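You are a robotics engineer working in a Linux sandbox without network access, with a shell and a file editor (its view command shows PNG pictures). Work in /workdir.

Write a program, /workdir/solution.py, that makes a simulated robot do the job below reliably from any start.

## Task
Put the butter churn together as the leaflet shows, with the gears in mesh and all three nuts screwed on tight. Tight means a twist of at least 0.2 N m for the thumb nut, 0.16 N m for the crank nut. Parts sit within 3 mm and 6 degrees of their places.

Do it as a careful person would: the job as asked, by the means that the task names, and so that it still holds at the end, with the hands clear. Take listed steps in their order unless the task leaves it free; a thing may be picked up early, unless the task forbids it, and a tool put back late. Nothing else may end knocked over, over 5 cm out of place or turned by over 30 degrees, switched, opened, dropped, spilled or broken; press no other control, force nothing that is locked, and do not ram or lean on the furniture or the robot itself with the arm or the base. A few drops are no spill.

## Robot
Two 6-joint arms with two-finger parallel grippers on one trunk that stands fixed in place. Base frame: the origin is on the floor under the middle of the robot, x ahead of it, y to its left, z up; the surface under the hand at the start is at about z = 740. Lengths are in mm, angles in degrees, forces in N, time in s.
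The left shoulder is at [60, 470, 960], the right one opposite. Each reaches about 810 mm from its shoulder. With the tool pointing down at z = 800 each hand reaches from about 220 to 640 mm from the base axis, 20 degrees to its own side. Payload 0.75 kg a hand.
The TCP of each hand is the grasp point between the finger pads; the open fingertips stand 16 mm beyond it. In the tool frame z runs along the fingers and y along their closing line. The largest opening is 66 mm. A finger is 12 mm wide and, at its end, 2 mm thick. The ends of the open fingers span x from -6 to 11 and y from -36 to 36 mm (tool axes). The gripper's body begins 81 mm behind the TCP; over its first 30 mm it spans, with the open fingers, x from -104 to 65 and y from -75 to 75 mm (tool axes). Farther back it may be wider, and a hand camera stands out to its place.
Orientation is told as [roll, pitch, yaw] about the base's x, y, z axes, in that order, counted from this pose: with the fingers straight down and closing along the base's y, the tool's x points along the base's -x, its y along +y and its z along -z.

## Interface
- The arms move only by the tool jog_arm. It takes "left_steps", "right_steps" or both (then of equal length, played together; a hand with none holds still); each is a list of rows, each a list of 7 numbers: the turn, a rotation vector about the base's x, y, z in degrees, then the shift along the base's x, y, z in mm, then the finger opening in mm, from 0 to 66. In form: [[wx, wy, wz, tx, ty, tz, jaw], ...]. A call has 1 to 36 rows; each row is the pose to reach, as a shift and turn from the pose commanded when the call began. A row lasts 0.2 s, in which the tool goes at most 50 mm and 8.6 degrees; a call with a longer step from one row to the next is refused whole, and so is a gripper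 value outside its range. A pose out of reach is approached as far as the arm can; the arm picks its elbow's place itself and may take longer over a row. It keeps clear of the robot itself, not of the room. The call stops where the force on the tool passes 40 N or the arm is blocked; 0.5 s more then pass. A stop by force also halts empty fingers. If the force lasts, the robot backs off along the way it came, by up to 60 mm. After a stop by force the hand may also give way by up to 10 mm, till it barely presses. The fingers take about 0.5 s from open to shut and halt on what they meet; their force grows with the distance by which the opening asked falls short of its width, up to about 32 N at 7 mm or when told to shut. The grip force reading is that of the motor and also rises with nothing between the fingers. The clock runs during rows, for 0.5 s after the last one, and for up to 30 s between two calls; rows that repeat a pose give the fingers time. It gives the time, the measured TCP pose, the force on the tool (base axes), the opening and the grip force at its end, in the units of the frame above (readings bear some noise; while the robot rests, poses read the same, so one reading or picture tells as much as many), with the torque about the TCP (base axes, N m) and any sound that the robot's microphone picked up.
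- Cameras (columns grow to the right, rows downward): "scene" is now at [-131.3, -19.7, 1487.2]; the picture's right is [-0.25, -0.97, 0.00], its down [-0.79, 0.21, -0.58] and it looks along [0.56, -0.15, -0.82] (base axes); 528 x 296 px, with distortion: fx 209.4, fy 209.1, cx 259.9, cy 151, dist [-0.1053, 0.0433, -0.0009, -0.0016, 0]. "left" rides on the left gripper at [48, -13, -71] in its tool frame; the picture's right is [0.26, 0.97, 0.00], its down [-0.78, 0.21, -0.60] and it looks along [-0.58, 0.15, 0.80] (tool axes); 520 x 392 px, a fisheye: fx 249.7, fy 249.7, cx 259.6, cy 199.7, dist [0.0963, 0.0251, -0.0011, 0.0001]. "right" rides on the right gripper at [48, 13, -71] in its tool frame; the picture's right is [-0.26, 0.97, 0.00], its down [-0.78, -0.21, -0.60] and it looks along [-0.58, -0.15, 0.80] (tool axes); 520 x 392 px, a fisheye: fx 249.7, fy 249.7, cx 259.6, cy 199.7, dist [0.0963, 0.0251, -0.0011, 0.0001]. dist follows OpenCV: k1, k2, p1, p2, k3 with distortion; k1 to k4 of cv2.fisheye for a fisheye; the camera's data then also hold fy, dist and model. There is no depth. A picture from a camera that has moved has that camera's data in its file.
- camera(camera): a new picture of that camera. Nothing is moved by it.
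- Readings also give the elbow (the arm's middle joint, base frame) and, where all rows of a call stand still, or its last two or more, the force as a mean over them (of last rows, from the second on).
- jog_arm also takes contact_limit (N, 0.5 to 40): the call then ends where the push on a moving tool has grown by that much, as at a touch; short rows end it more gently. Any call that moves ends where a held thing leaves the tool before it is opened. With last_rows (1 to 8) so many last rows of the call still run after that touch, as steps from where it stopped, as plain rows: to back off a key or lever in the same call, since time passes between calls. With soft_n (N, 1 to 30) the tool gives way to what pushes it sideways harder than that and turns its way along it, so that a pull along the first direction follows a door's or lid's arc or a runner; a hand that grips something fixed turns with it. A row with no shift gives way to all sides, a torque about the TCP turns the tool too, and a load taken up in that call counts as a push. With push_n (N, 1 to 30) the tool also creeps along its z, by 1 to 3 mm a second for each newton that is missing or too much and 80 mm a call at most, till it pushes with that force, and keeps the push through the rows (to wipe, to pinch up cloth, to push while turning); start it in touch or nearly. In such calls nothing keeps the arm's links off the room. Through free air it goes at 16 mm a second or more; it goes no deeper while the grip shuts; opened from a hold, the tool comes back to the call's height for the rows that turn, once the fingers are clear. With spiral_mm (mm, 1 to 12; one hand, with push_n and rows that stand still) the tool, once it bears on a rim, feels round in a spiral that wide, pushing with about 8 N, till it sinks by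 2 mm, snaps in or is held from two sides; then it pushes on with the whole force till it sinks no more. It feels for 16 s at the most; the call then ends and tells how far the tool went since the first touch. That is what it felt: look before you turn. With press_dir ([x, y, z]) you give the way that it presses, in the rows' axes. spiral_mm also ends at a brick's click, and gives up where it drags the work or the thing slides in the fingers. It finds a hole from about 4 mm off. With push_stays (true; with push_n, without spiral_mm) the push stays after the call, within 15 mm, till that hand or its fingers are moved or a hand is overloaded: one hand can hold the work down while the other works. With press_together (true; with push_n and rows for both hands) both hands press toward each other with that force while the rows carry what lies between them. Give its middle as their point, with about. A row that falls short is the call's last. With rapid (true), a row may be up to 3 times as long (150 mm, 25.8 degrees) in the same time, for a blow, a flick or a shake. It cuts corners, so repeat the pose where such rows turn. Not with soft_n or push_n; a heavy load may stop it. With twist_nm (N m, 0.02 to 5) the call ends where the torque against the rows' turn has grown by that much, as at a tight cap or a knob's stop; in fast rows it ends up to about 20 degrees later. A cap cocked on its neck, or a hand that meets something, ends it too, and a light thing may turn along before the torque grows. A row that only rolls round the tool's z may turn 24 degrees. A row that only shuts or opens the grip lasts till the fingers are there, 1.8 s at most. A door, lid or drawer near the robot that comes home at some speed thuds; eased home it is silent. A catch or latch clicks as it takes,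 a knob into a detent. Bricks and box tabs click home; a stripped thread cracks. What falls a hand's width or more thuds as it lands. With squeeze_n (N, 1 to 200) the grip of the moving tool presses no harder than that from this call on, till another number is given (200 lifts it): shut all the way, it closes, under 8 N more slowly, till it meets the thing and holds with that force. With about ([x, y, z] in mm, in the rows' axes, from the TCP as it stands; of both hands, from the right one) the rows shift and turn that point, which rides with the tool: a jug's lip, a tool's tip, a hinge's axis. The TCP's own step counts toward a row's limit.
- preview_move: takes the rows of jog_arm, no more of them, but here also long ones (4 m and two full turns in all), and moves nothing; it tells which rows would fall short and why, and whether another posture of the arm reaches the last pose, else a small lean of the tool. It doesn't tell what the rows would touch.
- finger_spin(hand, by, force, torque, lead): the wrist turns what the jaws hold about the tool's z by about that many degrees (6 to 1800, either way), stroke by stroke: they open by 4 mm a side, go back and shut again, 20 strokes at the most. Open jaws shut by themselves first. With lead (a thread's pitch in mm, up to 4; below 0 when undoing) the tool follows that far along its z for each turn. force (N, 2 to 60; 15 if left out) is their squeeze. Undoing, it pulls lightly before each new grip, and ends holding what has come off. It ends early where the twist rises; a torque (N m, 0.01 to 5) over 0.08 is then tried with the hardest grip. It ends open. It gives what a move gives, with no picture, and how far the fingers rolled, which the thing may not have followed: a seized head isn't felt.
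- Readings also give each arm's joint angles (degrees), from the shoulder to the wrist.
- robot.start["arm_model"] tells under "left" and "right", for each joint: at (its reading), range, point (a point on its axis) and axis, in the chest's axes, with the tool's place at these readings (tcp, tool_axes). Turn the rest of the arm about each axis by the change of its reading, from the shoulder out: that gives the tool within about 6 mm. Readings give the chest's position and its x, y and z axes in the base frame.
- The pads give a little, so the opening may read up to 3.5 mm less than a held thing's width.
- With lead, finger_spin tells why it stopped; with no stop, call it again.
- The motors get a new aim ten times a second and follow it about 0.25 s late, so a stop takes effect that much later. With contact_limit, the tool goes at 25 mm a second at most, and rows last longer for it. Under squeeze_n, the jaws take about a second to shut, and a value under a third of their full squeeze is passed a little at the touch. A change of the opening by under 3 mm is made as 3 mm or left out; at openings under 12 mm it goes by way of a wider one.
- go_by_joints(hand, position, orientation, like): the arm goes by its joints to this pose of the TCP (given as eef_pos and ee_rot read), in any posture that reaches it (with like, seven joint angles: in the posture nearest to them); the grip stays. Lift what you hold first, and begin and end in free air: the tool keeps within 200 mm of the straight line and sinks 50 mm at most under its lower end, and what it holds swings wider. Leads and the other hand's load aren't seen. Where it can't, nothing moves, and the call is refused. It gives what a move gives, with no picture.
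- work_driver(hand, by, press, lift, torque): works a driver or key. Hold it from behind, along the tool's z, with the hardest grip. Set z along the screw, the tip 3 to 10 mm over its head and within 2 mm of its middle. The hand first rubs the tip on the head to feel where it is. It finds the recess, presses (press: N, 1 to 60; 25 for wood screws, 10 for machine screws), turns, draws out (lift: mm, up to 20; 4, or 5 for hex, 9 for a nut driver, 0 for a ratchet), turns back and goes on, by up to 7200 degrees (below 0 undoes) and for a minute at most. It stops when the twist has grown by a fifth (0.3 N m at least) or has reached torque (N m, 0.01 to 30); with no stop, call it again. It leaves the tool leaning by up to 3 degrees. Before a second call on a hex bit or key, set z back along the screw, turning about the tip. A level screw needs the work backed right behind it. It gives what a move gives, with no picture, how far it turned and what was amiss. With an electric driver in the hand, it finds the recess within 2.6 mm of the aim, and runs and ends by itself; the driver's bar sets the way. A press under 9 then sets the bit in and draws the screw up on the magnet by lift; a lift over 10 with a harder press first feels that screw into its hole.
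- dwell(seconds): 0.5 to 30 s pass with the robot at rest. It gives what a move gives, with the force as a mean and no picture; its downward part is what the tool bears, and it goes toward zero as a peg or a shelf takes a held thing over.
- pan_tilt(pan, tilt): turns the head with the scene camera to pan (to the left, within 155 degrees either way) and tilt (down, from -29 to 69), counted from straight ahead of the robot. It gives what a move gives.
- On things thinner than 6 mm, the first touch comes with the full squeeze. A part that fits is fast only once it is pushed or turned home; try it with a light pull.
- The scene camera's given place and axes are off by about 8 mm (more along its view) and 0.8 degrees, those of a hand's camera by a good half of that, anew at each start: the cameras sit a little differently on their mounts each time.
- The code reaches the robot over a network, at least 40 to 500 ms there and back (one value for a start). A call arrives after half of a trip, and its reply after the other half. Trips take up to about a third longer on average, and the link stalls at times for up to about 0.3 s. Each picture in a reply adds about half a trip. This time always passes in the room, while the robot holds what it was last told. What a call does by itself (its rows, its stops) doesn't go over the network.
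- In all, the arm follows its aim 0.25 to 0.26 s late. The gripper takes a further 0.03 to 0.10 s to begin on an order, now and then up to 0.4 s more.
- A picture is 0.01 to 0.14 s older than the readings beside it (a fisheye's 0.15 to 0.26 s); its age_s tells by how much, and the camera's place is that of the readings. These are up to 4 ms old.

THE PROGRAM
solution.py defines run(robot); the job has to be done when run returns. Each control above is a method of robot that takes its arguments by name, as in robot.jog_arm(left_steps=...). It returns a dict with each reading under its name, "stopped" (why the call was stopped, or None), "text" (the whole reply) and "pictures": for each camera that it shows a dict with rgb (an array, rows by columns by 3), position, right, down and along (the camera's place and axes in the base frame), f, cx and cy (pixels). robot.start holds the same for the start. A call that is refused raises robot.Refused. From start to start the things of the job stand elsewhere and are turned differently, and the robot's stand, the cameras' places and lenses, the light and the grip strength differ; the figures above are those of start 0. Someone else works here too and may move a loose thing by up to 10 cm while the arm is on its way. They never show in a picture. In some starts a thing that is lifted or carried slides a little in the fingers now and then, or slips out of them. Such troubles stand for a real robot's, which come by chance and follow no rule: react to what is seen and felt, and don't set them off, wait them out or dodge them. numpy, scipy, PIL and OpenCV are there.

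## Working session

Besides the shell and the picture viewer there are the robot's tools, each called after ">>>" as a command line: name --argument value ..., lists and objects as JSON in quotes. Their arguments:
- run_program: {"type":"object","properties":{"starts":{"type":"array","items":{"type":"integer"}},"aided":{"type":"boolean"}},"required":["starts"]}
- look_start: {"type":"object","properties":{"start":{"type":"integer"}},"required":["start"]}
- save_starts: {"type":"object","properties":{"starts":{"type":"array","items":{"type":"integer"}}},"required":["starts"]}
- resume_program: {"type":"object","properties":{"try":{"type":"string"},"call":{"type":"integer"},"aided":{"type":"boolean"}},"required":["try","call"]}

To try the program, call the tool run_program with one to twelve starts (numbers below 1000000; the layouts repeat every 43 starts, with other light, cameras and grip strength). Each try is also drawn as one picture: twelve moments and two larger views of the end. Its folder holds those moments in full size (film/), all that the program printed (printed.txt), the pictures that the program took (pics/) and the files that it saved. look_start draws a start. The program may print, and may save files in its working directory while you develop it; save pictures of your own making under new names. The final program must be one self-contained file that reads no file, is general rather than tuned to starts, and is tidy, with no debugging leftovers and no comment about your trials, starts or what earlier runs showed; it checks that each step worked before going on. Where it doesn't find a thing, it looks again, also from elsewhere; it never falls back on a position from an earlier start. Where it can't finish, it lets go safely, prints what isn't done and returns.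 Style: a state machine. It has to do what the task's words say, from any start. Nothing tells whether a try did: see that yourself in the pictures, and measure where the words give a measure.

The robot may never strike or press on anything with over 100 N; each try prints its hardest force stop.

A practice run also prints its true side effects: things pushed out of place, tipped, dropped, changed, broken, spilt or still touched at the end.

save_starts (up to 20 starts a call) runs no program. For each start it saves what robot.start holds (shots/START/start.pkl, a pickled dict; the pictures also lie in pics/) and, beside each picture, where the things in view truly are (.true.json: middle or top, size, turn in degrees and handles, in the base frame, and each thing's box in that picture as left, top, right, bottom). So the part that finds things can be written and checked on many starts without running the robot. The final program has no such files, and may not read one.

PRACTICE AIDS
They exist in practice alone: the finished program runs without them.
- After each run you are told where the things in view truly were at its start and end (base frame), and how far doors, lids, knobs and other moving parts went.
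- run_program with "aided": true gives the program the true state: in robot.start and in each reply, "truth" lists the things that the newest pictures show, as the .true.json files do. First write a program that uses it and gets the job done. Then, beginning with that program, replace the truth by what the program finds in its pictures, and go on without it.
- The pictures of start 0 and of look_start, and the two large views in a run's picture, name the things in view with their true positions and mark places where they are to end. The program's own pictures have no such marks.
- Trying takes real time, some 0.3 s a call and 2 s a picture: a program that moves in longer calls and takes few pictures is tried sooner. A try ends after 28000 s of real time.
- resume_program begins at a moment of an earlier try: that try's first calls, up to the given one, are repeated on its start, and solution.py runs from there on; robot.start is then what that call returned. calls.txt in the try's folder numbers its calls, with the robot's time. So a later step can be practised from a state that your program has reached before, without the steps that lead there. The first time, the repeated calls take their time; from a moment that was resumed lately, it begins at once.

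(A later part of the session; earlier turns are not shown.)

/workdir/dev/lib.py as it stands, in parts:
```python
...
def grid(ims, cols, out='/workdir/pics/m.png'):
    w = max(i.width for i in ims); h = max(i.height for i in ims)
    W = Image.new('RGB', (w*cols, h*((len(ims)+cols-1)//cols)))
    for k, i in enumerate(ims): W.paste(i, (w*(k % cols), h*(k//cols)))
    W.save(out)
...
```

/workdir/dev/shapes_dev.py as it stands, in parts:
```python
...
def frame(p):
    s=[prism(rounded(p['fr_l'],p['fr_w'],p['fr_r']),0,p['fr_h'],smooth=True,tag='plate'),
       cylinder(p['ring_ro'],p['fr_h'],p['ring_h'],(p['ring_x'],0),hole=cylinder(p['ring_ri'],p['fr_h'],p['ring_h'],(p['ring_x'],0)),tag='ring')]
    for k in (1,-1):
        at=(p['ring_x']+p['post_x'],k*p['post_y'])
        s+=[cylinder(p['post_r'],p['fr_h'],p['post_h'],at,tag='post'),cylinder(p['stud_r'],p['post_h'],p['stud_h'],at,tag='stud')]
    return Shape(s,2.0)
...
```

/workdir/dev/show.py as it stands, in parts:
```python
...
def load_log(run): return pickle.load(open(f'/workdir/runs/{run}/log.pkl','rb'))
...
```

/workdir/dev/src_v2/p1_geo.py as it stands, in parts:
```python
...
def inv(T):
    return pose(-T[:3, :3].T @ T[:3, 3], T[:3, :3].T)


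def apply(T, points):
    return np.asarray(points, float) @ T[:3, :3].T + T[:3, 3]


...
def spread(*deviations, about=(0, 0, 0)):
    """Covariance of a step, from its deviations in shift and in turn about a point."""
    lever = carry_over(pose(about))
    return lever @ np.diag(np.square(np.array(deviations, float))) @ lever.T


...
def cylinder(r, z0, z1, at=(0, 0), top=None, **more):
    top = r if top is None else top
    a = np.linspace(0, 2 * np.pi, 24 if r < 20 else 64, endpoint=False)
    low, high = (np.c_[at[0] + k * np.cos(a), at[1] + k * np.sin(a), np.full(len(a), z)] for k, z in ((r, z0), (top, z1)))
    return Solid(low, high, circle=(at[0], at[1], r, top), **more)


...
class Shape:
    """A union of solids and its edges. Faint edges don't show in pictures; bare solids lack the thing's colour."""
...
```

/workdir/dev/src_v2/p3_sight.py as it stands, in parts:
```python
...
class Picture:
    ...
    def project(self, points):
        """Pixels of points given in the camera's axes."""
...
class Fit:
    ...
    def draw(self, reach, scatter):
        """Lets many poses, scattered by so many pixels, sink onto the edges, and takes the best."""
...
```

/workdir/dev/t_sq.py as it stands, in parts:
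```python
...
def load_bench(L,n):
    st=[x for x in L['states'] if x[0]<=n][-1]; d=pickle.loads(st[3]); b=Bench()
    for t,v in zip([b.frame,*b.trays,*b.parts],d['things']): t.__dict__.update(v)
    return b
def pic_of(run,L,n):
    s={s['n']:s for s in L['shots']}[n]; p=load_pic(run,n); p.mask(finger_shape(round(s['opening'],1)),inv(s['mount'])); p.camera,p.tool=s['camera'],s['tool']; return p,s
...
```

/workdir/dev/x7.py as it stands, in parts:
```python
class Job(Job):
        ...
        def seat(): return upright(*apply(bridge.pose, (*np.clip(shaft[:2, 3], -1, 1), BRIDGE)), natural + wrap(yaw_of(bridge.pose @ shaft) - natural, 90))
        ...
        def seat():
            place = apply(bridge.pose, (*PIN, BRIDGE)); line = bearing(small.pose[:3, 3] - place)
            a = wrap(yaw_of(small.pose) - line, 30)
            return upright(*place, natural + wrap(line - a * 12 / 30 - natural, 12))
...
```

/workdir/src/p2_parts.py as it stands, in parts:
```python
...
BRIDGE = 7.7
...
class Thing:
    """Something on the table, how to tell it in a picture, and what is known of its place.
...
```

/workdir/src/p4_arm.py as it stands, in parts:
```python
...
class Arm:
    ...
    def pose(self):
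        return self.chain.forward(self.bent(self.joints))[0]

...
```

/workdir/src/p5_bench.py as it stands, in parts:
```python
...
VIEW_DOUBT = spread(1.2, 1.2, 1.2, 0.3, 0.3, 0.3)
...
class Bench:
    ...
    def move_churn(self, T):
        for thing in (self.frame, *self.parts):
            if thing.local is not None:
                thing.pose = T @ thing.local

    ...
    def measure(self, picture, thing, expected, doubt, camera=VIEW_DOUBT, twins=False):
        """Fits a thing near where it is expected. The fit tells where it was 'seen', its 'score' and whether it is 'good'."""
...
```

```bash
cd /workdir/dev; cat mk.py ed.py hooks2.py | cut -c1-200; cat t_thread.py; ls
```

```text
# usage: mk.py final | mk.py dev [stop-expression] [run:call[:state]]
import sys, glob, pickle, base64, zlib, numpy as np
s='\n\n'.join(open(f).read() for f in sorted(glob.glob('/workdir/src/p[1-9]*.py')))
if sys.argv[1]=='dev':
    res=''; stop=sys.argv[2] if len(sys.argv)>2 else ''
    if len(sys.argv)>3:
        run,n,*st=sys.argv[3].split(':'); L=pickle.load(open(f'/workdir/runs/{run}/log.pkl','rb'))
        n,state,part,blob=[x for x in L['states'] if x[0]==int(n) and (not st or x[1]==st[0])][0]
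        res=base64.b64encode(zlib.compress(pickle.dumps(dict(start=L['start'],n=n,state=state,blob=blob)))).decode(); print('resume',run,'at call',n,state,part)
    s+=f'\nEXTRA_STATES=[]\nRESUME={res!r}\nSTOP={"(lambda job, state: "+stop+")" if stop else None}\n'+open('/workdir/dev/hooks.py').read()+open('/workdir/dev/hooks2.py').read()
import os
if os.environ.get('EXP'): s+=open(os.environ['EXP']).read()
compile(s,'solution.py','exec'); open('/workdir/solution.py','w').write(s); print(len(s.split('\n')),'lines')
def sub(f,a,b,n=1):
    s=open(f).read(); assert s.count(a)>=1,(f,a); assert n==0 or s.count(a)==1,('many',f,a); open(f,'w').write(s.replace(a,b))
P1,P2,P3,P4,P5,P6,P7=['/workdir/src/'+x for x in ('p1_geo.py','p2_parts.py','p3_sight.py','p4_arm.py','p5_bench.py','p6_hand.py','p7_job.py')]
import sys
DEV = dict(tap=None, shots=[], states=[], quiet=0, job=None)
def N(): return DEV['tap'].n
def plain(f): return {k: v for k, v in f.__dict__.items() if k not in ('picture', 'points', 'directions', 'random', 'tags', 'belief', 'matched')}
def thing_state(t): return {a: b for a, b in t.__dict__.items() if a in ('pose', 'sure', 'misses', 'local', 'held', 'grasped', 'score', 'turned', 'done', 'extra') or a in getattr(t, 'SAVED', ())}
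def things_of(job): return [job.bench.frame, *job.bench.trays, *job.bench.parts]
def dump_state(job):
    nm = lambda x: None if x is None else x.name
    hands = {s: {**{k: v for k, v in h.__dict__.items() if k not in ('robot', 'bench', 'reply', 'cargo', 'chain')}, 'cargo': nm(h.cargo), 'chain': h.chain.__dict__} for s, h in job.hands.items()}
    rest = {k: v for k, v in job.__dict__.items() if k not in ('start', 'robot', 'bench', 'hands', 'hand', 'part', 'sightings', 'setbacks')}
    return pickle.dumps(dict(hands=hands, things=[thing_state(t) for t in things_of(job)], hand=job.hand and job.hand.side, part=nm(job.part), rest=rest,
        setbacks={nm(k): v for k, v in job.setbacks.items()}, sightings=[(a.side, j, dict(pose=f.pose, weights=f.weights), m) for a, j, f, m in job.sightings]))
def load_state(job, blob):
    d = pickle.loads(blob); named = lambda n: None if n is None else job.bench.named[n]
    for s, v in d['hands'].items():
        h = job.hands[s]; h.chain.__dict__.update(v.pop('chain')); h.cargo = named(v.pop('cargo')); h.__dict__.update(v)
    for t, v in zip(things_of(job), d['things']): t.__dict__.update(v)
    job.hand = d['hand'] and job.hands[d['hand']]; job.part = named(d['part']); job.__dict__.update(d['rest'])
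    job.setbacks = Counter({named(k): v for k, v in d['setbacks'].items()}); job.sightings = []
    for side, j, f, m in d['sightings']:
        g = Fit.__new__(Fit); g.__dict__.update(f); job.sightings.append((job.hands[side], j, g, m))
def patch(cls, name):
    def deco(f):
        old = getattr(cls, name)
        new = functools.wraps(old)(lambda self, *a, **k: f(old, self, *a, **k)); setattr(cls, name, new)
    return deco
@patch(Arm, 'snap')
def _(old, self, *a, **k):
    p = old(self, *a, **k); p.n = N()
    p.shot = dict(n=N(), side=self.side, joints=self.joints, camera=p.camera, tool=p.tool, mount=self.mount, opening=self.opening, fits=[], truth=DEV['tap'].truth); DEV['shots'].append(p.shot)
    return p
@patch(Bench, 'discover')
def _(old, self, pictures, things):
    DEV['quiet'] += 1; was = [t for t in things if not t.sure]
    try: old(self, pictures, things)
    finally: DEV['quiet'] -= 1
    if was: print(N(), 'discover', ' | '.join(f"{t.name} {np.round(t.pose[:3,3]).astype(int) if t.sure else '-'}{verr(t, t.pose, None) if t.sure else ''}" for t in was))
def all_truth_now():
    T = {}
    for s in DEV['shots']:
        names = {t['name'] for t in s['truth'] or []}
        for t in s['truth'] or []:
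            if 'foot_top_z' in t and t['name'] in ('thumb nut', 'enamel tray'): T[(t['name'], tuple(np.round(np.array(t['centre'][:2]) / 5)))] = t
            elif 'foot_top_z' in t: T[t['name']] = t
    return list(T.values())
def verr(thing, T, truth):
    truth = truth if truth is not None else all_truth_now()
    if thing.name not in TRUE: return ''
    L = [t for t in true_items(truth, thing.name) if 'foot_top_z' in t]
    if not L: return ''
    U = true_pose(L, thing.name, T[:3, 3]); t = min(L, key=lambda t: norm(np.array(t['centre']) - T[:3, 3]))
    per = {'small gear': 90, 'large gear': 90, 'paddle': 90}.get(thing.name, 360)
    return f" err {np.round((T - U)[:3, 3], 1)}" + ('' if thing.round else f" {wrap(yaw_of(T) - yaw_of(U), per):.1f}") + (f" tilt {t['tilt']:.0f}" if t.get('tilt', 0) > 1.5 else '')
@patch(Bench, 'measure')
def _(old, self, picture, thing, expected, *a, **k):
    f = old(self, picture, thing, expected, *a, **k)
    if not DEV['quiet'] and hasattr(picture, 'shot'):
        picture.shot['fits'].append((thing.name, expected, plain(f))); m = step_of(inv(expected) @ f.seen)
        print(f"  {picture.n} see {thing.name}{'*' if thing.held is not None else ''} {f.support:.2f}/{f.count}/{f.score:.2f}{'' if f.good else ' BAD'} by {np.round(m, 1)}{verr(thing, f.seen, picture.
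    return f
def seat_gap(h):
    s = DEV.get('seat')
    return np.round(h.gap_to(h.bench.frame.pose @ s), 1) if s is not None and h.cargo is not None else ''
for _n in ('dip', 'peck', 'slide'):
    @patch(Arm, _n)
    def _(old, self, *a, _n=_n, **k):
        r = old(self, *a, **k); print(f"  {N()} {_n} {np.round(a[0], 1) if _n != 'slide' else ''} gap {seat_gap(self)} F {np.round(self.force)} {[e[:70] for e in extra(r)]}"); return r
@patch(Arm, 'settle')
def _(old, self, goal, point=(0, 0, 0), *a, **k):
    n = N(); r = old(self, goal, point, *a, **k)
    if not r or N() - n > 3: print(f"  {N()} settle {N() - n} {'' if r else 'UNSETTLED'} {np.round(self.miss(goal, point), 1)}")
    return r
@patch(Arm, 'roll')
def _(old, self, angle, *a, **k):
    z = self.pose[2, 3]; r = old(self, angle, *a, **k)
    if self.jaw == 0 and 'axis' in k: DEV.setdefault('tw', []).append(f"{-self.twist*100:.0f}")
    elif self.jaw == 0: print(f"  {N()} roll {angle:.0f} j5 {self.joints[5]:.0f} twist {self.twist:.3f} dz {self.pose[2, 3] - z:.2f} open {self.opening} {r['stopped'] or ''}"[:120])
    return r
@patch(Hand, 'wrench')
def _(old, self, nut):
    DEV['tw'] = []; t = nut.turned; r = old(self, nut); print(f"  {N()} wrench {r:.2f} idle {np.median(self.idle_twists):.2f} from {t:.0f} to {nut.turned:.0f} open {self.opening}: {' '.join(DEV['tw'])
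@patch(Hand, 'clasp')
def _(old, self, name, width):
    try: old(self, name, width)
    finally: print(f"  {N()} clasp {name} {self.opening} ({width}) force {self.reply[self.side + '_grasp_force']}")
@patch(Hand, 'best_grasp')
def _(old, self, thing, grip):
    g = old(self, thing, grip)
    if g.tool is not None: T = thing.pose @ g.tool; print(f"  grasp {self.side} {thing.name} at {np.round(thing.pose[:3, 3])} cost {g.cost:.1f} lean {180 - tilt_of(g.tool):.0f} j5 {self.joints_for(T)[
    return g
@patch(Hand, 'best_seat')
def _(old, self):
    s = DEV['seat'] = old(self); print('  seat', None if s is None else brief(s), 'held', np.round(step_of(pose(axes=DOWN) @ self.cargo.held), 1)); return s
@patch(Arm, 'account')
def _(old, self, reply, aim):
    e = [x for x in extra(reply) if x.strip() and any(w in x.lower() for w in ('sound', 'heard', 'thud', 'click', 'crack', 'left the', 'slip'))]
    if reply['stopped'] or e: print(f"  {N()} !! {reply['stopped']} {e}"[:250])
    return old(self, reply, aim)
STATES = 'start choose locate survey draw_in aim find pick set_aside put_on resume screw inspect recover give_up let_go finish report'.split() + EXTRA_STATES
for _n in STATES:
    @patch(Job, _n)
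    def _(old, self, _n=_n):
        if _n != 'choose':
            print(f"== {N()} {_n} {self.part.name if self.part else ''} t={DEV['tap'].time} real={time.time() - DEV['t0']:.0f}")
            DEV['states'].append((N(), _n, self.part and self.part.name, dump_state(self)))
            if STOP and STOP(self, _n): return None
        r = old(self)
        if _n == 'locate': print('  errors', [h.errors for h in self.hands.values()], 'marks', np.round(self.marks, 1).tolist(), [round(s[2].misfit) for s in self.sightings], told(DEV['shots'][-1]['tr
        return r
def run(robot):
    real = sys.stdout; sys.stdout = open('out.txt', 'w', buffering=1)
    tap = DEV['tap'] = Tap(robot); DEV['t0'] = time.time(); DEV['shots'] = []; DEV['states'] = []; job = None
    saved = pickle.loads(zlib.decompress(base64.b64decode(RESUME))) if RESUME else None
    try:
        if saved: tap.start = saved['start']
        job = Job(tap)
        if saved:
            load_state(job, saved['blob']); tap.n = saved['n']; job.start = getattr(job, saved['state'])
            for h in job.hands.values(): h.reply = robot.start
        job.run()
    except Exception:
        traceback.print_exc(file=sys.stdout); traceback.print_exc(file=real, limit=-2)
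    start = {**tap.start, 'pictures': {k: {**v, 'rgb': np.zeros((4, 4, 3), np.uint8)} for k, v in tap.start['pictures'].items()}}
    pickle.dump(dict(log=tap.log, shots=DEV['shots'], states=DEV['states'], start=start), open('log.pkl', 'wb'))
    sys.stdout.close(); sys.stdout = real
    lines = open('out.txt').read().split('\n')
    print('\n'.join(l[:110] for l in lines if l and not l.startswith((' ', '==')) and 'discover' not in l)[-900:], f'calls {tap.n} real {time.time() - DEV["t0"]:.0f}')
from show import *
import re,glob,sys
exec(open('hooks.py').read())
for d in sorted(sum([glob.glob(f'/workdir/runs/{r}_start*') for r in sys.argv[1:]],[])):
    run=os.path.basename(d); txt=open(d+'/out.txt').read().split('\n'); L=None; cur=None
    for i,l in enumerate(txt):
        m=re.match(r'== (\d+) put_on (.*nut) t=',l)
        if m: cur=m.group(2); npk=0; held=txt[i+1].split('held')[-1]; continue
        if l.startswith('=='): cur=None
        if cur and ' peck ' in l: npk+=1
        if cur and (' peck ' in l or ' dip ' in l): gap=re.search(r'gap \[(.*?)\]',l).group(1); F=re.search(r'F \[(.*?)\]',l).group(1)
        m=re.match(r'\s+(\d+) roll (\d+) j5 (\S+) twist (\S+) dz (\S+)',l)
        if cur and m:
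            L=L or {e['n']:e for e in load_log(run)['log']}; n=int(m.group(1)); o=[]
            for k in (n-1,n):
                tr=L[k]['rep']['truth']; nut=max(true_items(tr,cur),key=lambda t:t['centre'][2]); br=true_pose(tr,'bridge')
                if br is None: continue
                p=apply(inv(br),nut['centre']); tgt=np.r_[PIN,0] if 'crank' in cur else np.r_[POST[0],np.sign(p[1])*POST[1],0]
                o.append(f"{np.round((p-tgt)[:2],1)} z{nut['centre'][2]:.0f} t{nut['tilt']}")
            print(run[:3],run[9:],cur[:3],n,f'pk{npk} gap',' '.join(gap.split()[:3]),'Fz',F.split()[2],'roll',m.group(2),'tw',m.group(4),'dz',m.group(5),'|',' '.join(o),'NO' if 'not take' in txt[i+1] else '')
a.pkl
b.pkl
ba.py
ba1.pkl
ba2.pkl
ba3.pkl
base0.py
bench.py
bench0.pkl
bench_prep.py
coarse.pkl
cq.pkl
cq.py
cq2.py
d1.py
d2.py
d3.py
d4.py
d5.py
d6.py
d7.py
e1.py
e2.py
e2a.py
e3.py
e4.py
ed.py
fing.pkl
fing.py
hooks.py
hooks2.py
kin_dev.py
lib.py
main1.py
mk.py
o1.txt
o2.txt
p1_geo.py
p1_old.py
plot.py
r1.pkl
r2.pkl
s1.py
shapes_dev.py
show.py
sm.py
src_v1
src_v2
t_cal.py
t_dbg.py
t_jar.py
t_mount.py
t_play.py
t_sq.py
t_sq2.py
t_thread.py
tr.py
x1.py
x2.py
x2b.py
x3.py
x4.py
x5.py
x6.py
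x7.py
```

```bash
cd /workdir/dev; python3 t_thread.py 031 2>&1 | cut -c1-170
```

```text
031 13 fir 300 pk0 gap 0. -0.4 -7.1 Fz 7. roll 243 tw -0.106 dz -2.29 | [-0.1 -0.7] z895 t0 [-0.1 -0.7] z895 t0 
031 13 sec 481 pk4 gap 0.6 1.5 -7. Fz 6. roll 300 tw -0.104 dz 0.02 | [-0.3 -3.6] z896 t1 [-5.8  0.8] z896 t3 NO
031 14 fir 270 pk0 gap -0.5 0.2 -7.4 Fz 7. roll 247 tw -0.152 dz -2.56 | [ 1.4 -0.3] z895 t0 [ 1.4 -0.3] z895 t0 
031 14 sec 371 pk4 gap 0.9 0.5 -6.4 Fz 0. roll 306 tw -0.121 dz -1.77 | [-0.7 -0.6] z895 t0 [-0.7 -0.6] z894 t0 
031 14 cra 645 pk2 gap 0.6 -0.9 -5.4 Fz 4. roll 233 tw -0.135 dz -1.09 | [ 0.3 -0.6] z926 t0 [ 0.3 -0.6] z925 t0 
031 15 fir 287 pk3 gap 0.6 -0.3 -8.2 Fz 9. roll 252 tw -0.162 dz -2.62 | [-2.   0.8] z896 t1 [ 0.  -0.1] z895 t0 
031 15 sec 416 pk1 gap 0.6 0.3 -7.7 Fz 6. roll 310 tw -0.116 dz -4.60 | [-0.2 -0.7] z895 t0 [-0.2 -0.7] z894 t0 
031 15 cra 632 pk0 gap 1. -0.9 -6.5 Fz 4. roll 232 tw -0.111 dz -1.61 | [0.7 0.4] z926 t0 [0.7 0.4] z925 t0 
031 16 fir 282 pk0 gap -0.6 -0.2 -7.3 Fz 5. roll 235 tw -0.134 dz -0.92 | [0.1 0.2] z895 t0 [0.1 0.2] z895 t0 
031 16 sec 381 pk2 gap -1.1 0.1 -6.3 Fz 1. roll 293 tw -0.080 dz -0.42 | [1.2 0.5] z896 t1 [ 7.7 -2.3] z896 t2 NO
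031 16 sec 408 pk6 gap -0.3 0.3 -5.7 Fz 2. roll 293 tw -0.104 dz -2.06 | [2.1 0.6] z896 t0 [-0.8  0.1] z895 t0 
031 17 fir 275 pk0 gap -0.6 -0.3 -7.6 Fz 8. roll 238 tw -0.119 dz -1.46 | [-0.4 -0.2] z895 t0 [-0.4 -0.2] z895 t0 
031 17 sec 399 pk1 gap 1.1 -0.1 -7.5 Fz 2. roll 297 tw -0.112 dz -1.92 | [-0.8  0.1] z895 t0 [-0.8  0.1] z894 t0 
031 17 cra 609 pk0 gap -0.1 0.6 -7.1 Fz 4. roll 269 tw -0.152 dz -1.83 | [ 0.3 -0.6] z926 t0 [ 0.3 -0.6] z925 t0 
031 18 fir 278 pk6 gap 0.5 1.4 -7.9 Fz -0. roll 244 tw -0.160 dz -0.42 | [ 0.6 -0.1] z895 t0 [ 0.6 -0.1] z895 t0 
031 18 sec 389 pk2 gap -0.3 -0.8 -7.4 Fz 4. roll 298 tw -0.124 dz -2.48 | [1.2 1.5] z896 t1 [-0.6 -0.7] z894 t0 
031 18 cra 592 pk0 gap -0.1 -0.6 -6.2 Fz 3. roll 321 tw -0.133 dz -2.59 | [0.5 0.6] z926 t0 [ 0.6 -0.4] z925 t0 
031 19 fir 354 pk3 gap 1. 0.2 -8.8 Fz 6. roll 238 tw -0.100 dz 0.21 | [-3.   0.7] z896 t1 [-2.7  5.8] z896 t4 NO
031 19 fir 373 pk2 gap -0.4 -1. -8.3 Fz 6. roll 229 tw -0.133 dz 0.16 | [-2.1  1.9] z896 t1 [-0.7  6.1] z896 t5 NO
031 19 fir 390 pk1 gap -0.4 -1. -8.5 Fz 5. roll 227 tw -0.131 dz -2.33 | [-1.1  2. ] z896 t2 [1.1 0.3] z895 t0 
031 19 sec 606 pk5 gap -0.5 0.2 -7.9 Fz 2. roll 304 tw -0.198 dz -4.99 | [2.  1.8] z896 t1 [10.1 -5. ] z892 t4 
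031 43 fir 275 pk3 gap 1.1 0.4 -8.3 Fz 9. roll 246 tw -0.097 dz -2.68 | [-2.7 -0.2] z896 t1 [0.3 0.9] z895 t0 
031 43 sec 363 pk0 gap 0.9 -0.6 -6.8 Fz 2. roll 304 tw -0.128 dz -2.80 | [-0.4 -0.6] z895 t0 [-0.4 -0.6] z894 t0 
031 43 cra 572 pk1 gap 0.7 -0.8 -5.2 Fz 8. roll 217 tw -0.143 dz -1.34 | [0.6 0.3] z926 t0 [0.6 0.3] z925 t0 
031 44 fir 290 pk4 gap 0.1 1.2 -7.9 Fz 6. roll 254 tw -0.117 dz -2.08 | [-0.5 -0.7] z895 t0 [-0.5 -0.7] z895 t0 
031 44 sec 465 pk5 gap 0.7 0.1 -5.2 Fz 6. roll 304 tw -0.155 dz -2.35 | [-0.4 -0.9] z895 t0 [-0.4 -0.9] z894 t0 
031 44 cra 693 pk1 gap 1.1 -0. -4.8 Fz 5. roll 269 tw -0.127 dz -2.15 | [-0.5 -0.1] z926 t0 [-0.5 -0.1] z925 t0 
031 46 fir 280 pk0 gap -1. -0.5 -7.1 Fz 7. roll 238 tw -0.089 dz -1.30 | [1.1 0.3] z895 t0 [1.1 0.3] z895 t0 
031 49 fir 273 pk1 gap -0.7 -0.8 -7.4 Fz 8. roll 250 tw -0.156 dz -1.52 | [ 0.  -0.1] z895 t0 [ 0.  -0.1] z895 t0 
031 49 sec 365 pk2 gap 0.7 -0.8 -6.7 Fz 2. roll 305 tw -0.098 dz -2.23 | [-0.3 -0.2] z895 t0 [-0.3 -0.2] z894 t0 
031 49 cra 583 pk0 gap 0.1 0.6 -6.6 Fz 11. roll 266 tw -0.136 dz -2.32 | [-0.3 -0.2] z926 t0 [-0.3 -0.2] z925 t0 
031 53 fir 259 pk0 gap -0.6 -0.6 -7.1 Fz 7. roll 244 tw -0.104 dz -1.67 | [0.1 0.2] z895 t0 [0.1 0.2] z895 t0 
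031 53 sec 364 pk0 gap -0.5 -1.2 -6. Fz 4. roll 299 tw -0.108 dz -1.79 | [-0.7 -0.3] z895 t0 [-0.7 -0.3] z894 t0 
031 53 cra 588 pk1 gap 0.2 -0.5 -6.4 Fz 5. roll 263 tw -0.098 dz -2.19 | [-0.7 -0.2] z926 t0 [-0.7 -0.2] z925 t0 
```

```bash
cd /workdir/dev; cat sm.py tr.py show.py | cut -c1-220
```

```text
# compact summary: sm.py run [starts]
import sys,glob,re
run=sys.argv[1]; dirs=[f'/workdir/runs/{run}_start{s}' for s in sys.argv[2:]] or sorted(glob.glob(f'/workdir/runs/{run}_start*'),key=lambda d:int(d.split('start')[-1]))
AB={'first thumb nut':'n1','second thumb nut':'n2','small gear':'sg','large gear':'lg','crank nut':'cn','crank':'cr','paddle':'pd','bridge':'br','jar':'jar','lid':'lid'}
for d in dirs:
    out=[]; cur=None; F=''
    for l in open(d+'/out.txt'):
        m=re.match(r'== (\d+) (\w+) (.*?) ?t=',l)
        if m:
            if cur: out.append(cur[0]+(f":{cur[1]}p" if cur[1] else '')+(f"F{cur[2]:.0f}" if cur[2]>11 else '')+cur[3]); cur=None
            n,st,p=m.groups()
            if st=='put_on': cur=[AB[p],0,0,'']
            elif st in('set_aside','survey','locate','resume','give_up'): out.append(f"[{st[:6]}{n}]")
        elif cur and re.match(r'\s+\d+ (peck|dip|slide)',l):
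            cur[1]+=' peck ' in l; f=re.search(r'F \[(.*?)\]',l); cur[2]=max(cur[2],max(abs(float(x)) for x in f.group(1).split()))
        elif ' wrench ' in l: out.append('w'+l.split()[2][1:])
        elif 'clasp post' in l: F=l.split()[-1]
        elif not l.startswith((' ','==')) and 'discover' not in l and l.strip():
            if cur: out.append(cur[0]+f":{cur[1]}p"); cur=None
            out.append(f"<{n} {l.strip()[:60]}>")
    print(d.split('_')[-1][5:],F,' '.join(out)[:900])
# tr.py run from to name side : calls with the truth of one thing
import pickle,sys,numpy as np
L=pickle.load(open(f'/workdir/runs/{sys.argv[1]}/log.pkl','rb'))['log']; side=sys.argv[5] if len(sys.argv)>5 else 'right'
for e in L:
    if int(sys.argv[2])<=e['n']<=int(sys.argv[3]) and e['name']!='camera':
        r=e['rep']; rows=e['kw'].get(side+'_steps',[])
        print(e['n'],e['name'][:3],len(rows),np.round(rows[-1][3:]).astype(int) if rows else '',r[side+'_eef_pos'],r[side+'_opening'],[(t['centre'],t['tilt']) for t in r.get('truth') or [] if sys.argv[4] in t['name'] and
# usage: show.py run cols size [zoom] calls...
from lib import *
import glob
_files={}
def load_pic(run,n,side=None):
    if run not in _files:
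        calls=[e['n'] for e in load_log(run)['log'] if e['name']=='camera']
        fs=sorted(glob.glob(f'/workdir/runs/{run}/pics/*.json'),key=lambda f:int(os.path.basename(f).split('_')[0]))
        fs=[f[:-5] for f in fs if not f.endswith('.true.json')]
        _files[run]=dict(zip(calls,fs[-len(calls):]))
    f=_files[run][n]
    d=json.load(open(f+'.json')); d['rgb']=np.array(Image.open(f+'.png').convert('RGB')); return Picture(d)
def load_log(run): return pickle.load(open(f'/workdir/runs/{run}/log.pkl','rb'))
if __name__=='__main__':
    run,cols,size=sys.argv[1],int(sys.argv[2]),int(sys.argv[3]); L=load_log(run); S={s['n']:s for s in L['shots']}; ims=[]
    args=sys.argv[4:]
    if len(args)==1 and '-' in args[0]:
        a,b=args[0].split('-'); z=''.join(c for c in b if c.isalpha()); b=b.rstrip('zrZ'); args=[f'{n}{z}' for n in S if int(a)<=n<=int(b)]
    for a in args:
        n=int(a.rstrip('zrZ')); s=S[n]; p=load_pic(run,n,s['side']); F=[f for _,_,f in s['fits'] if 'pixels' in f]
        items=[]
        if 'r' not in a:
            for f in F:
                good=(f['strength']>5)&(np.abs(f['offsets'])<.9); items+=[(f['pixels'][good],'magenta'),(f['pixels'][~good],'yellow')]
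        if 'z' in a.lower():
            if F and 'z' in a: uv=F[0]['pixels']; m=(uv.min(0)+uv.max(0))/2; h=np.ptp(uv,axis=0).max()/2+15
            else: m=p.project(apply(inv(s['mount']),(0,0,20))); h=100
            im=draw(p,items,int(np.ceil(size/2/h)),(*(m-h),*(m+h))).resize((size,size),Image.LANCZOS)
        else: im=draw(p,items,2).resize((size,size*392//520),Image.LANCZOS)
        ImageDraw.Draw(im).text((3,3),str(n),fill='red'); ims.append(im)
    grid(ims,cols)
```

```bash
cd /workdir/runs; awk '/^== 3[0-9][0-9] /{p=1} /^== 39[0-9] /{p=0} p' 031_start19/out.txt | sed -n '1,200p' | grep -n "" | awk -F: '$1>0' | cut -d: -f2- | grep -A45 "put_on first" | head -60 | cut -c1-150
```

```text
== 311 put_on first thumb nut t=579.4 real=1349
  seat None held [  2.4   0.1 -20.2   2.   -3.7  -2.4]
== 311 set_aside first thumb nut t=579.4 real=1349
  313 see first thumb nut* 0.79/120/2.33 by [-0.5 -0.2 -0.1 -2.2  3.1 -0.2] err [1.8 4.1 1.3] tilt 3
  315 dip [ 0.   0.  -7.6] gap  F [-5. -1.  6.] []
  316 dip [ 0.   0.  -3.4] gap  F [-0.  1. 12.] []
== 319 aim first thumb nut t=593.3 real=1358
  321 see frame 0.73/333/1.86 by [ 0.3 -1.1  0.3 -0.2 -0.6 -0.9] err [-2.5  1.4 -1.5] -0.5
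  321 see bridge 0.83/466/2.06 by [ 1.3 -0.4  2.3 -0.1 -0.2  0.7] err [-2.8  2.3  1.8] 0.9
== 321 find first thumb nut t=596.6 real=1361
  323 see first thumb nut 0.82/186/2.57 by [-1.3 -0.6 -0.5  0.1  0.1  0.6] err [ 2.5  3.7 -0.5]
  323 see second thumb nut 0.93/179/1.89 by [-0.8 -0.3  4.4  0.  -0.3 -0.4] err [-0.9  3.7  4.4]
  323 see large gear 0.73/830/1.36 by [ 0.5 -0.2  1.4  0.   0.1  0. ] err [0.8 4.  1.4] 0.4
  323 see crank nut 0.94/225/2.47 by [ 0.8  0.1  0.4  0.   0.1 -1.5] err [1.8 3.8 0.4]
== 323 pick first thumb nut t=600.5 real=1363
  grasp right first thumb nut at [ 479. -298.  746.] cost 0.0 lean 0 j5 2 room 6.9 stretch 453
  325 see first thumb nut 0.85/184/2.65 by [-0.1  0.3  0.3 -0.  -0.   0.1] err [2.3 4.1 0.3]
  327 see first thumb nut 0.82/182/2.54 by [-0.  -0.1  0.3  0.   0.2 -0. ] err [2.3 4.  0.6]
  332 settle 4  [ 0.2  0.3  0.5  0.2 -0.3 -0. ]
  333 clasp first thumb nut 26.2 (26.5) force 22.5
  335 see first thumb nut* 0.84/116/2.18 by [ 1.  -0.1 -0.2 -2.  -1.1 -0. ] err [2.8 4.  0.4]
  335 see first thumb nut* 0.84/116/2.19 by [ 1.  -0.2 -0.2 -2.1 -1.2 -0. ] err [2.8 4.  0.4]
  335 see first thumb nut* 0.85/116/2.19 by [ 1.1 -0.2  6.7 -2.1 -1.2 -0. ] err [2.8 4.  0.4]
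== 335 put_on first thumb nut t=616.5 real=1373
  seat (22.1,-64.3,140.7 yaw 130.0 tilt 0.0) held [  1.   -0.4 -20.5  -2.1  -1.  -15.2]
  338 see first thumb nut* 0.68/116/1.96 by [-0.5  0.1  0.4  1.3  1.7  0. ] err [-2.6  2.3  1.8] tilt 2
  338 see first thumb nut* 0.69/115/1.96 by [-0.6  0.   0.6  1.2  1.9  0.1] err [-2.5  2.3  2. ] tilt 2
  338 see first thumb nut* 0.69/116/1.96 by [-0.5  0.1  7.4  1.3  1.7  0.1] err [-2.7  2.3  1.8] tilt 2
  338 see bridge 0.84/290/1.85 by [ 0.7  0.6  1.4  0.1 -0.4 -0.1] err [-2.1  2.8  0.9] 0.9
  340 see first thumb nut* 0.82/115/2.10 by [-1.  -0.1  1.   0.9  2.2  0. ] err [-2.4  2.4  2.2]
  340 see bridge 0.78/295/1.77 by [-0.1  0.1  0.4  0.  -0.4  0. ] err [-2.2  2.9  1.3] 0.9
  345 see first thumb nut* 0.79/115/2.08 by [-0.6  0.1  0.5  1.5  1.8  0. ] err [-2.8  2.8  1.1] tilt 2
  345 see bridge 0.78/279/1.77 by [ 0.   0.4 -0.4 -0.  -0.5 -0.1] err [-2.1  3.3  0.9] 0.8
  346 dip [  0.2  -0.6 -11.9] gap [-1.9  0.3 -7.8  0.6 -0.7 -0.1] F [-6. -8.  8.] []
  347 see first thumb nut* 0.82/116/2.19 by [-1.  -0.2  0.5  0.1  2.9  0. ] err [-2.2  2.7  0.6]
  347 see bridge 0.79/264/1.78 by [ 0.1  0.  -0.2  0.2 -0.6  0. ] err [-2.   3.4  0.7] 0.8
  348 peck [-1.8  0.4 -0. ] gap [-1.4  0.2 -7.9  1.1  0.5  0.2] F [-5. -9.  6.] []
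  349 see first thumb nut* 0.82/114/2.17 by [-1.9 -0.5  0.8 -0.3  3.5  0. ] err [-1.3  2.4  0.6]
  349 see bridge 0.79/263/1.78 by [-0.2 -0.2 -0.4 -0.1 -0.5 -0.3] err [-2.3  3.2  0.3] 0.5
  350 peck [-2.2  0.5 -0. ] gap [-2.4  0.5 -8.4  0.9  1.   0.2] F [-2. -5.  5.] []
  351 see first thumb nut* 0.81/113/2.17 by [-2.1 -0.5  0.8 -0.2  3.8  0. ] err [-1.6  2.4  0.5]
  351 see bridge 0.76/265/1.72 by [-0.1  0.   0.1 -0.1 -0.5 -0.1] err [-2.4  2.3  0.4] 0.4
  352 peck [-2.1  0.6 -0. ] gap [ 1.   0.2 -8.8  0.9  0.2  0.3] F [-4. -8.  6.] []
  353 see first thumb nut* 0.80/113/2.12 by [-2.  -0.5  0.7 -0.   3.9  0. ] err [-2.3  2.   1.1]
  353 see bridge 0.79/268/1.77 by [-0.1 -0.2  0.1  0.1 -0.6  0.2] err [-2.5  2.1  0.4] 0.7
  354 roll 238 j5 158 twist -0.100 dz 0.21 open 26.2 
put_on: the thread of the first thumb nut did not take
== 354 recover first thumb nut t=652.6 real=1408
  355 slide  gap  F [ 1.  1. -5.] []
  356 slide  gap [   0.7   -5.8  -32.4   -4.4    1.5 -121.1] F [-0. -1. -6.] []
== 356 put_on first thumb nut t=656.4 real=1410
  seat (22.1,-64.3,140.7 yaw 120.0 tilt 0.0) held [ -1.1  -0.3 -19.8  -1.6   2.8 -15.2]
  360 see first thumb nut* 0.75/114/2.07 by [-1.8 -0.5  0.8 -0.1  2.8  0. ] err [-3.   3.2  1.7] tilt 2
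  360 see bridge 0.77/291/1.75 by [-0.3 -0.   0.5 -0.1 -0.4 -0. ] err [-2.8  2.1  0.9] 0.7
  363 see first thumb nut* 0.76/113/2.07 by [-2.2 -0.4  1.   0.1  3.4  0. ] err [-2.   1.8  1.8] tilt 2
  363 see bridge 0.76/292/1.71 by [ 0.3 -0.2 -0.3 -0.1 -0.4  0. ] err [-2.6  1.8  0.6] 0.7
  366 see first thumb nut* 0.75/114/2.01 by [-1.8 -0.5  0.6 -0.   2.9  0. ] err [-2.   3.   0.8] tilt 2
  366 see bridge 0.82/288/1.87 by [ 0.   0.6 -0.2 -0.1 -0.4 -0. ] err [-2.5  2.4  0.5] 0.7
  367 dip [ -0.2   0.3 -11. ] gap [-1.8  0.4 -8.2  0.2 -0.4  0.1] F [-5. -8.  7.] []
  368 see first thumb nut* 0.80/113/2.16 by [-2.3 -0.7  0.7 -0.9  4.3  0. ] err [-2.   2.4  0.7]
```

```bash
cd /workdir/dev; cat t_sq.py | head -40 | cut -c1-200; cat lib.py | cut -c1-200; rm -f ../pics/m.png; python3 show.py 031_start19 3 500 321r 338r 340r 345r 353r 366r
```

```text
from show import *
import re
def load_bench(L,n):
    st=[x for x in L['states'] if x[0]<=n][-1]; d=pickle.loads(st[3]); b=Bench()
    for t,v in zip([b.frame,*b.trays,*b.parts],d['things']): t.__dict__.update(v)
    return b
def pic_of(run,L,n):
    s={s['n']:s for s in L['shots']}[n]; p=load_pic(run,n); p.mask(finger_shape(round(s['opening'],1)),inv(s['mount'])); p.camera,p.tool=s['camera'],s['tool']; return p,s
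if __name__=='__main__':
  ims=[]
  for s in (0,3,4,5,6,8,9,10,11,12):
    run=f'028_start{s}'; L=load_log(run); n0=[x[0] for x in L['states'] if x[1]=='aim' and x[2]=='small gear'][0]
    n=[x['n'] for x in L['shots'] if x['n']>n0][0]; p,sh=pic_of(run,L,n); b=load_bench(L,n0)
    uv=p.project(apply(inv(p.camera)@b.frame.pose,[(0,0,150)]))[0]
    ims.append(draw(p,[],5,(*(uv-32),*(uv+32))))
  grid(ims,5)
# dev: loads the source modules into one namespace
import glob, pickle, os, sys, json
for _f in sorted(glob.glob('/workdir/src/p[1-9]*.py')): exec(compile(open(_f).read(), _f, 'exec'))
from PIL import Image, ImageDraw
np.set_printoptions(suppress=True, linewidth=200, precision=2)
def draw(pic, items, sc=2, box=None):
    im = Image.fromarray(pic.rgb).resize((pic.size[0]*sc, pic.size[1]*sc), Image.BICUBIC); d = ImageDraw.Draw(im)
    for uv, col in items:
        for u, v in (uv+.5)*sc-.5: d.rectangle((u-.5, v-.5, u+.5, v+.5), fill=col)
    if box is not None: im = im.crop([int(x*sc) for x in box])
    return im.rotate(180)
def grid(ims, cols, out='/workdir/pics/m.png'):
    w = max(i.width for i in ims); h = max(i.height for i in ims)
    W = Image.new('RGB', (w*cols, h*((len(ims)+cols-1)//cols)))
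    for k, i in enumerate(ims): W.paste(i, (w*(k % cols), h*(k//cols)))
    W.save(out)
def zoom(pic, uv, size=390, col='magenta', pad=12):
    m = (uv.min(0)+uv.max(0))/2; h = np.ptp(uv, axis=0).max()/2+pad; sc = int(np.ceil(size/2/h))
    return draw(pic, [(uv, col)] if col else [], sc, (*(m-h), *(m+h))).resize((size, size), Image.LANCZOS)
class Fake:
    def __init__(s, start): s.start = start
```

View /workdir/pics/m.png

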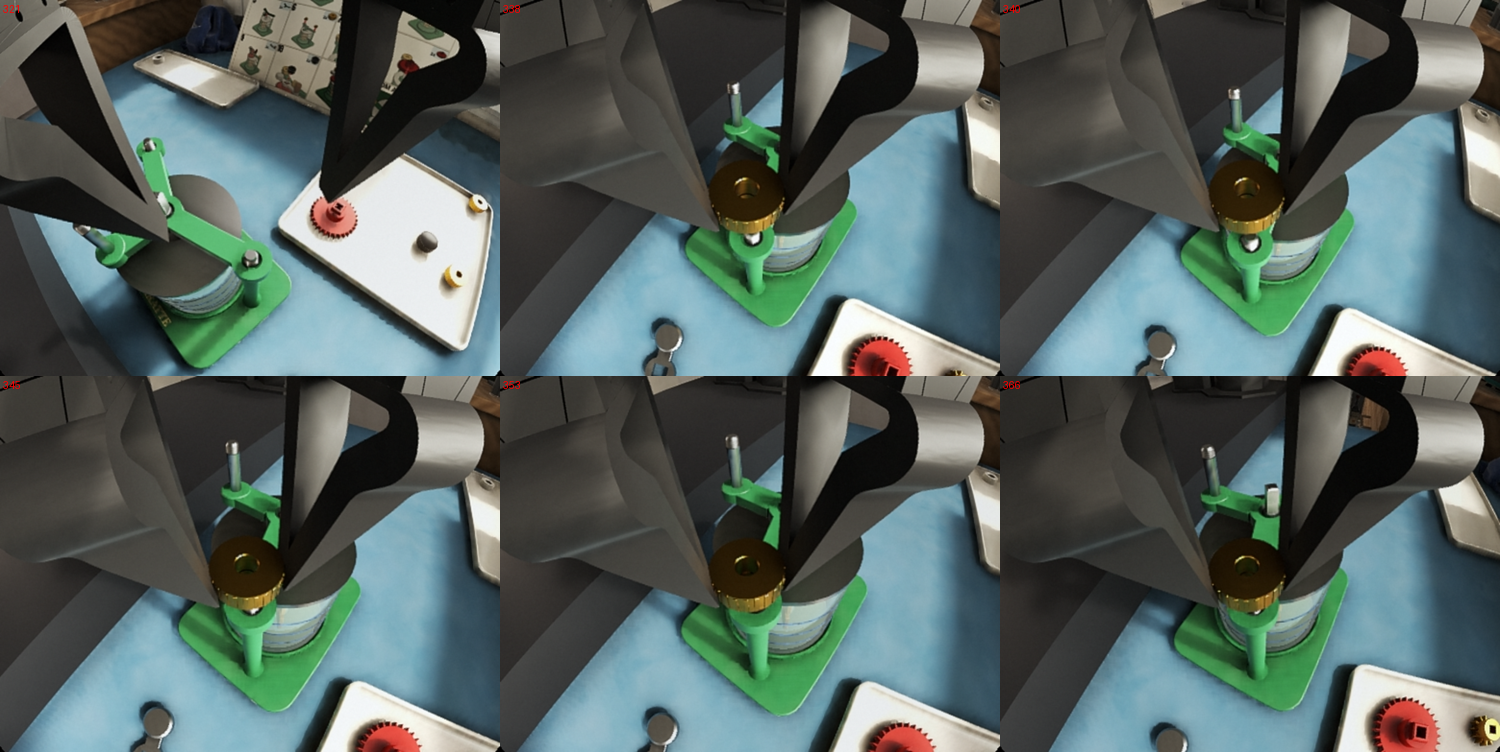

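```bash
cd /workdir/dev; cat > t_stud.py <<'E'
from t_sq import *
ims=[]
for s in (13,14,15,16,17,18,19,43,44,46,49,53):
    run=f'031_start{s}'; L=load_log(run)
    for nm in ('first thumb nut','second thumb nut'):
        A=[x[0] for x in L['states'] if x[1]=='aim' and x[2]==nm]
        if not A: continue
        n0=A[-1]; n=[x['n'] for x in L['shots'] if x['n']>n0][0]; p,sh=pic_of(run,L,n); b=load_bench(L,n)
        pl=b.named[nm].seat.place
        uv=p.project(apply(inv(p.camera)@b.frame.pose,[(*pl[:2],145)]))[0]
        im=draw(p,[],5,(*(uv-25),*(uv+25))); ImageDraw.Draw(im).text((3,3),f'{s} {nm[:3]}',fill='red'); ims.append(im)
grid(ims,6)
E
rm -f ../pics/m.png; python3 t_stud.py
```

```text
(no output)
```

View /workdir/pics/m.png

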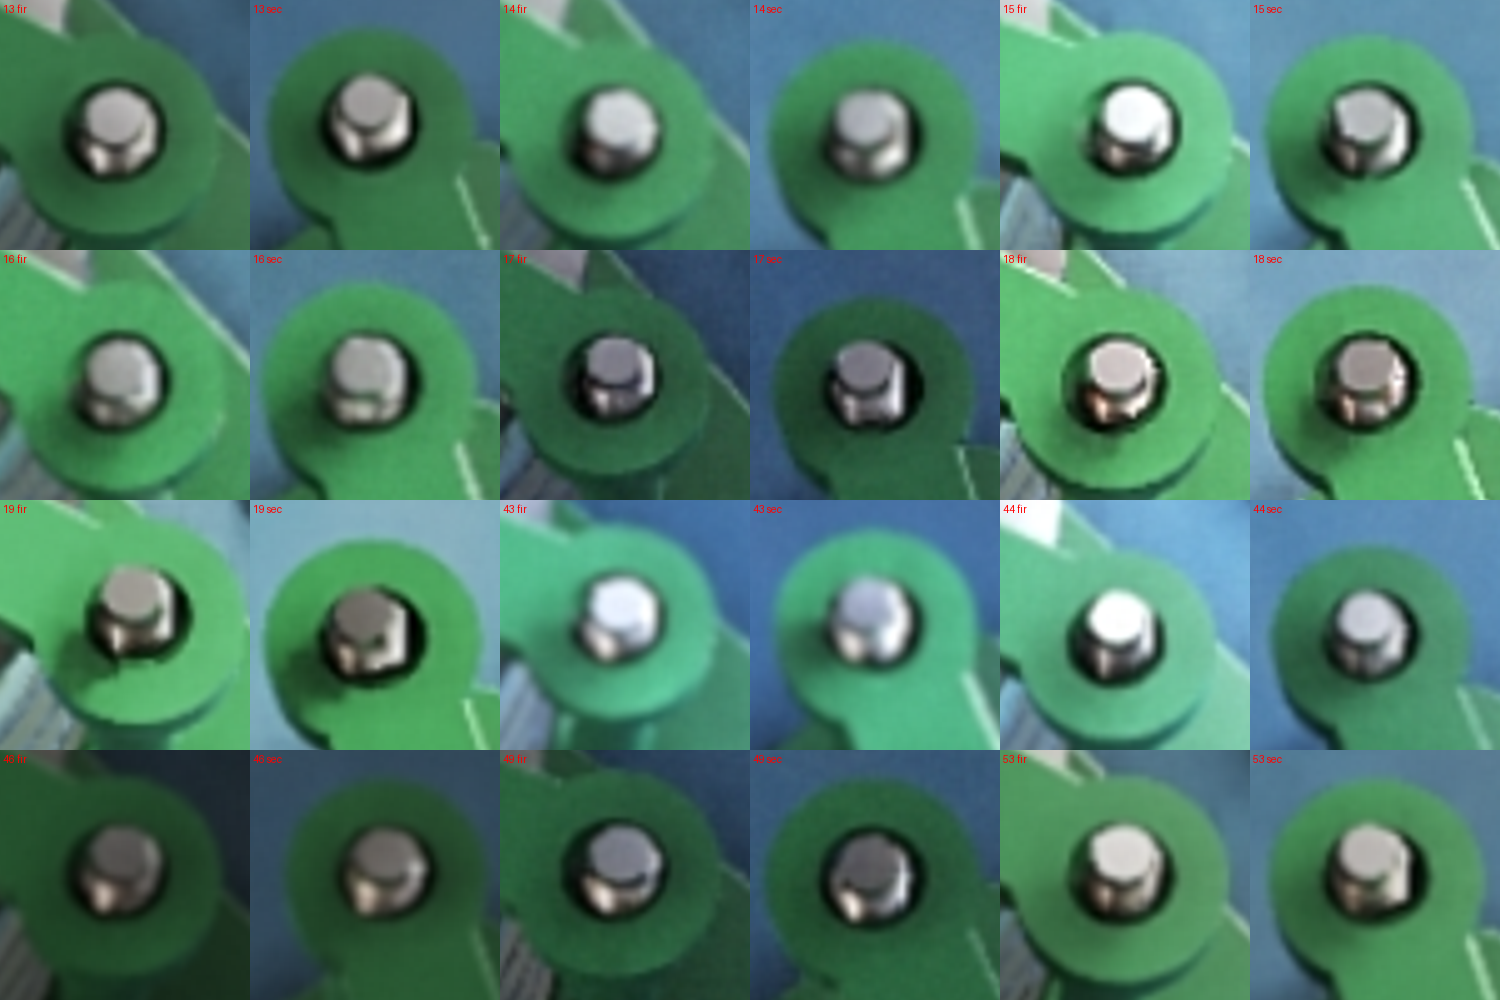

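```bash
cd /workdir/dev; cat > t_stud2.py <<'E'
from t_sq import *
exec(open('hooks.py').read())
ims=[]
R=float(sys.argv[1]); 
shape=Shape([cylinder(R,7.5,7.8,tag='end')],0.4,faint=('end foot','end side')) if sys.argv[2]=='a' else Shape([cylinder(3.9,0,6.9,tag='stud'),cylinder(3.9,6.9,7.8,top=R,tag='end')],0.5,faint=('stud foot','stud top'))
stud=Thing('stud',shape,grey if sys.argv[3]=='g' else None,0.4,1.5)
for s in (13,14,15,16,17,18,19,43,44,46,49,53):
    run=f'031_start{s}'; L=load_log(run)
    for nm in ('first thumb nut','second thumb nut'):
        A=[x[0] for x in L['states'] if x[1]=='aim' and x[2]==nm]
        if not A: continue
        n0=A[-1]; n=[x['n'] for x in L['shots'] if x['n']>n0][0]; p,sh=pic_of(run,L,n); b=load_bench(L,n)
        pl=np.array(b.named[nm].seat.place); br=b.named['bridge']
        f=b.measure(p,br,br.pose,spread(1.5,1.5,1,.3,.3,3)); b.move_churn(f.seen@inv(br.local))
        old=apply(inv(br.local),pl)[:2]-pl[:2]
        b.frame.sure=False
        g=b.measure(p,stud,br.pose@pose((*pl[:2],BRIDGE)),spread(1.2,1.2,.3,.05,.05,1),VIEW_DOUBT/100)
        new=apply(inv(br.pose)@g.seen,(0,0,7.8))-(*pl[:2],15.5)
        print(s,nm[:3],'old',np.round(old,1),'new',np.round(new,1),f'{g.support:.2f} {g.count} {g.score:.2f}')
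        uv=p.project(apply(inv(p.camera)@b.frame.pose,[(*pl[:2],145)]))[0]
        im=draw(p,[(g.pixels[g.matched],'magenta'),(g.pixels[~g.matched],'yellow')],7,(*(uv-17),*(uv+17))); ImageDraw.Draw(im).text((3,3),f'{s} {nm[:3]}',fill='red'); ims.append(im)
grid(ims,6)
E
rm -f ../pics/m.png; python3 t_stud2.py 3.0 b g
```

```text
13 fir old [ 0.4 -0.5] new [-0.1 -0.8 -0.1] 0.70 105 2.29
13 sec old [-0.8 -1.8] new [ 0.5 -0.7 -0.1] 0.63 105 2.09
14 fir old [ 0.8 -0.4] new [ 0.2 -0.8 -0.1] 0.68 105 2.30
14 sec old [0.2 0.6] new [-0.5 -0.5 -0.1] 0.66 105 2.26
15 fir old [-1.   0.6] new [-0.2 -1.5 -0. ] 0.54 105 2.14
15 sec old [-0.3 -0.5] new [ 0.2 -0.4 -0.1] 0.74 105 2.16
16 fir old [-0.3 -0.4] new [-1.1 -0.9 -0.1] 0.59 105 2.13
16 sec old [0.6 0.4] new [-0.6 -0.1 -0.1] 0.64 105 2.21
17 fir old [ 0.6 -1.4] new [ 0.6 -0.8 -0.1] 0.74 105 2.27
17 sec old [ 0.  -0.2] new [-0.4 -0.3 -0. ] 0.75 105 2.29
18 fir old [1.  0.3] new [-0.1 -0.3  0. ] 0.70 105 2.21
18 sec old [1.3 0.6] new [-0.1 -0.8 -0.1] 0.72 105 2.35
19 fir old [-2.3  0.5] new [-0.3  0.3 -0.1] 0.61 105 2.00
19 sec old [1.2 1.6] new [-0.7 -0.   0.1] 0.77 105 2.10
43 fir old [-1.2 -1.1] new [-0.5 -0.6 -0.1] 0.72 105 2.04
43 sec old [-0.4  0.1] new [-0.1  0.2 -0.1] 0.62 105 1.90
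44 fir old [0.9 0.3] new [ 0.2 -0.2 -0.1] 0.68 105 2.07
44 sec old [-0.1 -0.2] new [-0.7 -1.  -0.1] 0.59 105 2.07
46 fir old [-0.5 -1. ] new [ 0.4 -0.5 -0.1] 0.64 105 2.13
46 sec old [-1.8 -0.1] new [ 0.2 -0.5 -0.1] 0.62 105 2.12
49 fir old [-0.5 -1.5] new [ 0.4 -0.9 -0.1] 0.70 105 2.29
49 sec old [-0.5 -1.6] new [-0.2 -1.3  0. ] 0.67 105 2.10
53 fir old [-0.6 -0.6] new [ 0.  -0.4 -0.1] 0.67 105 2.24
53 sec old [-0.7 -0.3] new [-0.6  0.2 -0. ] 0.66 105 2.17
```

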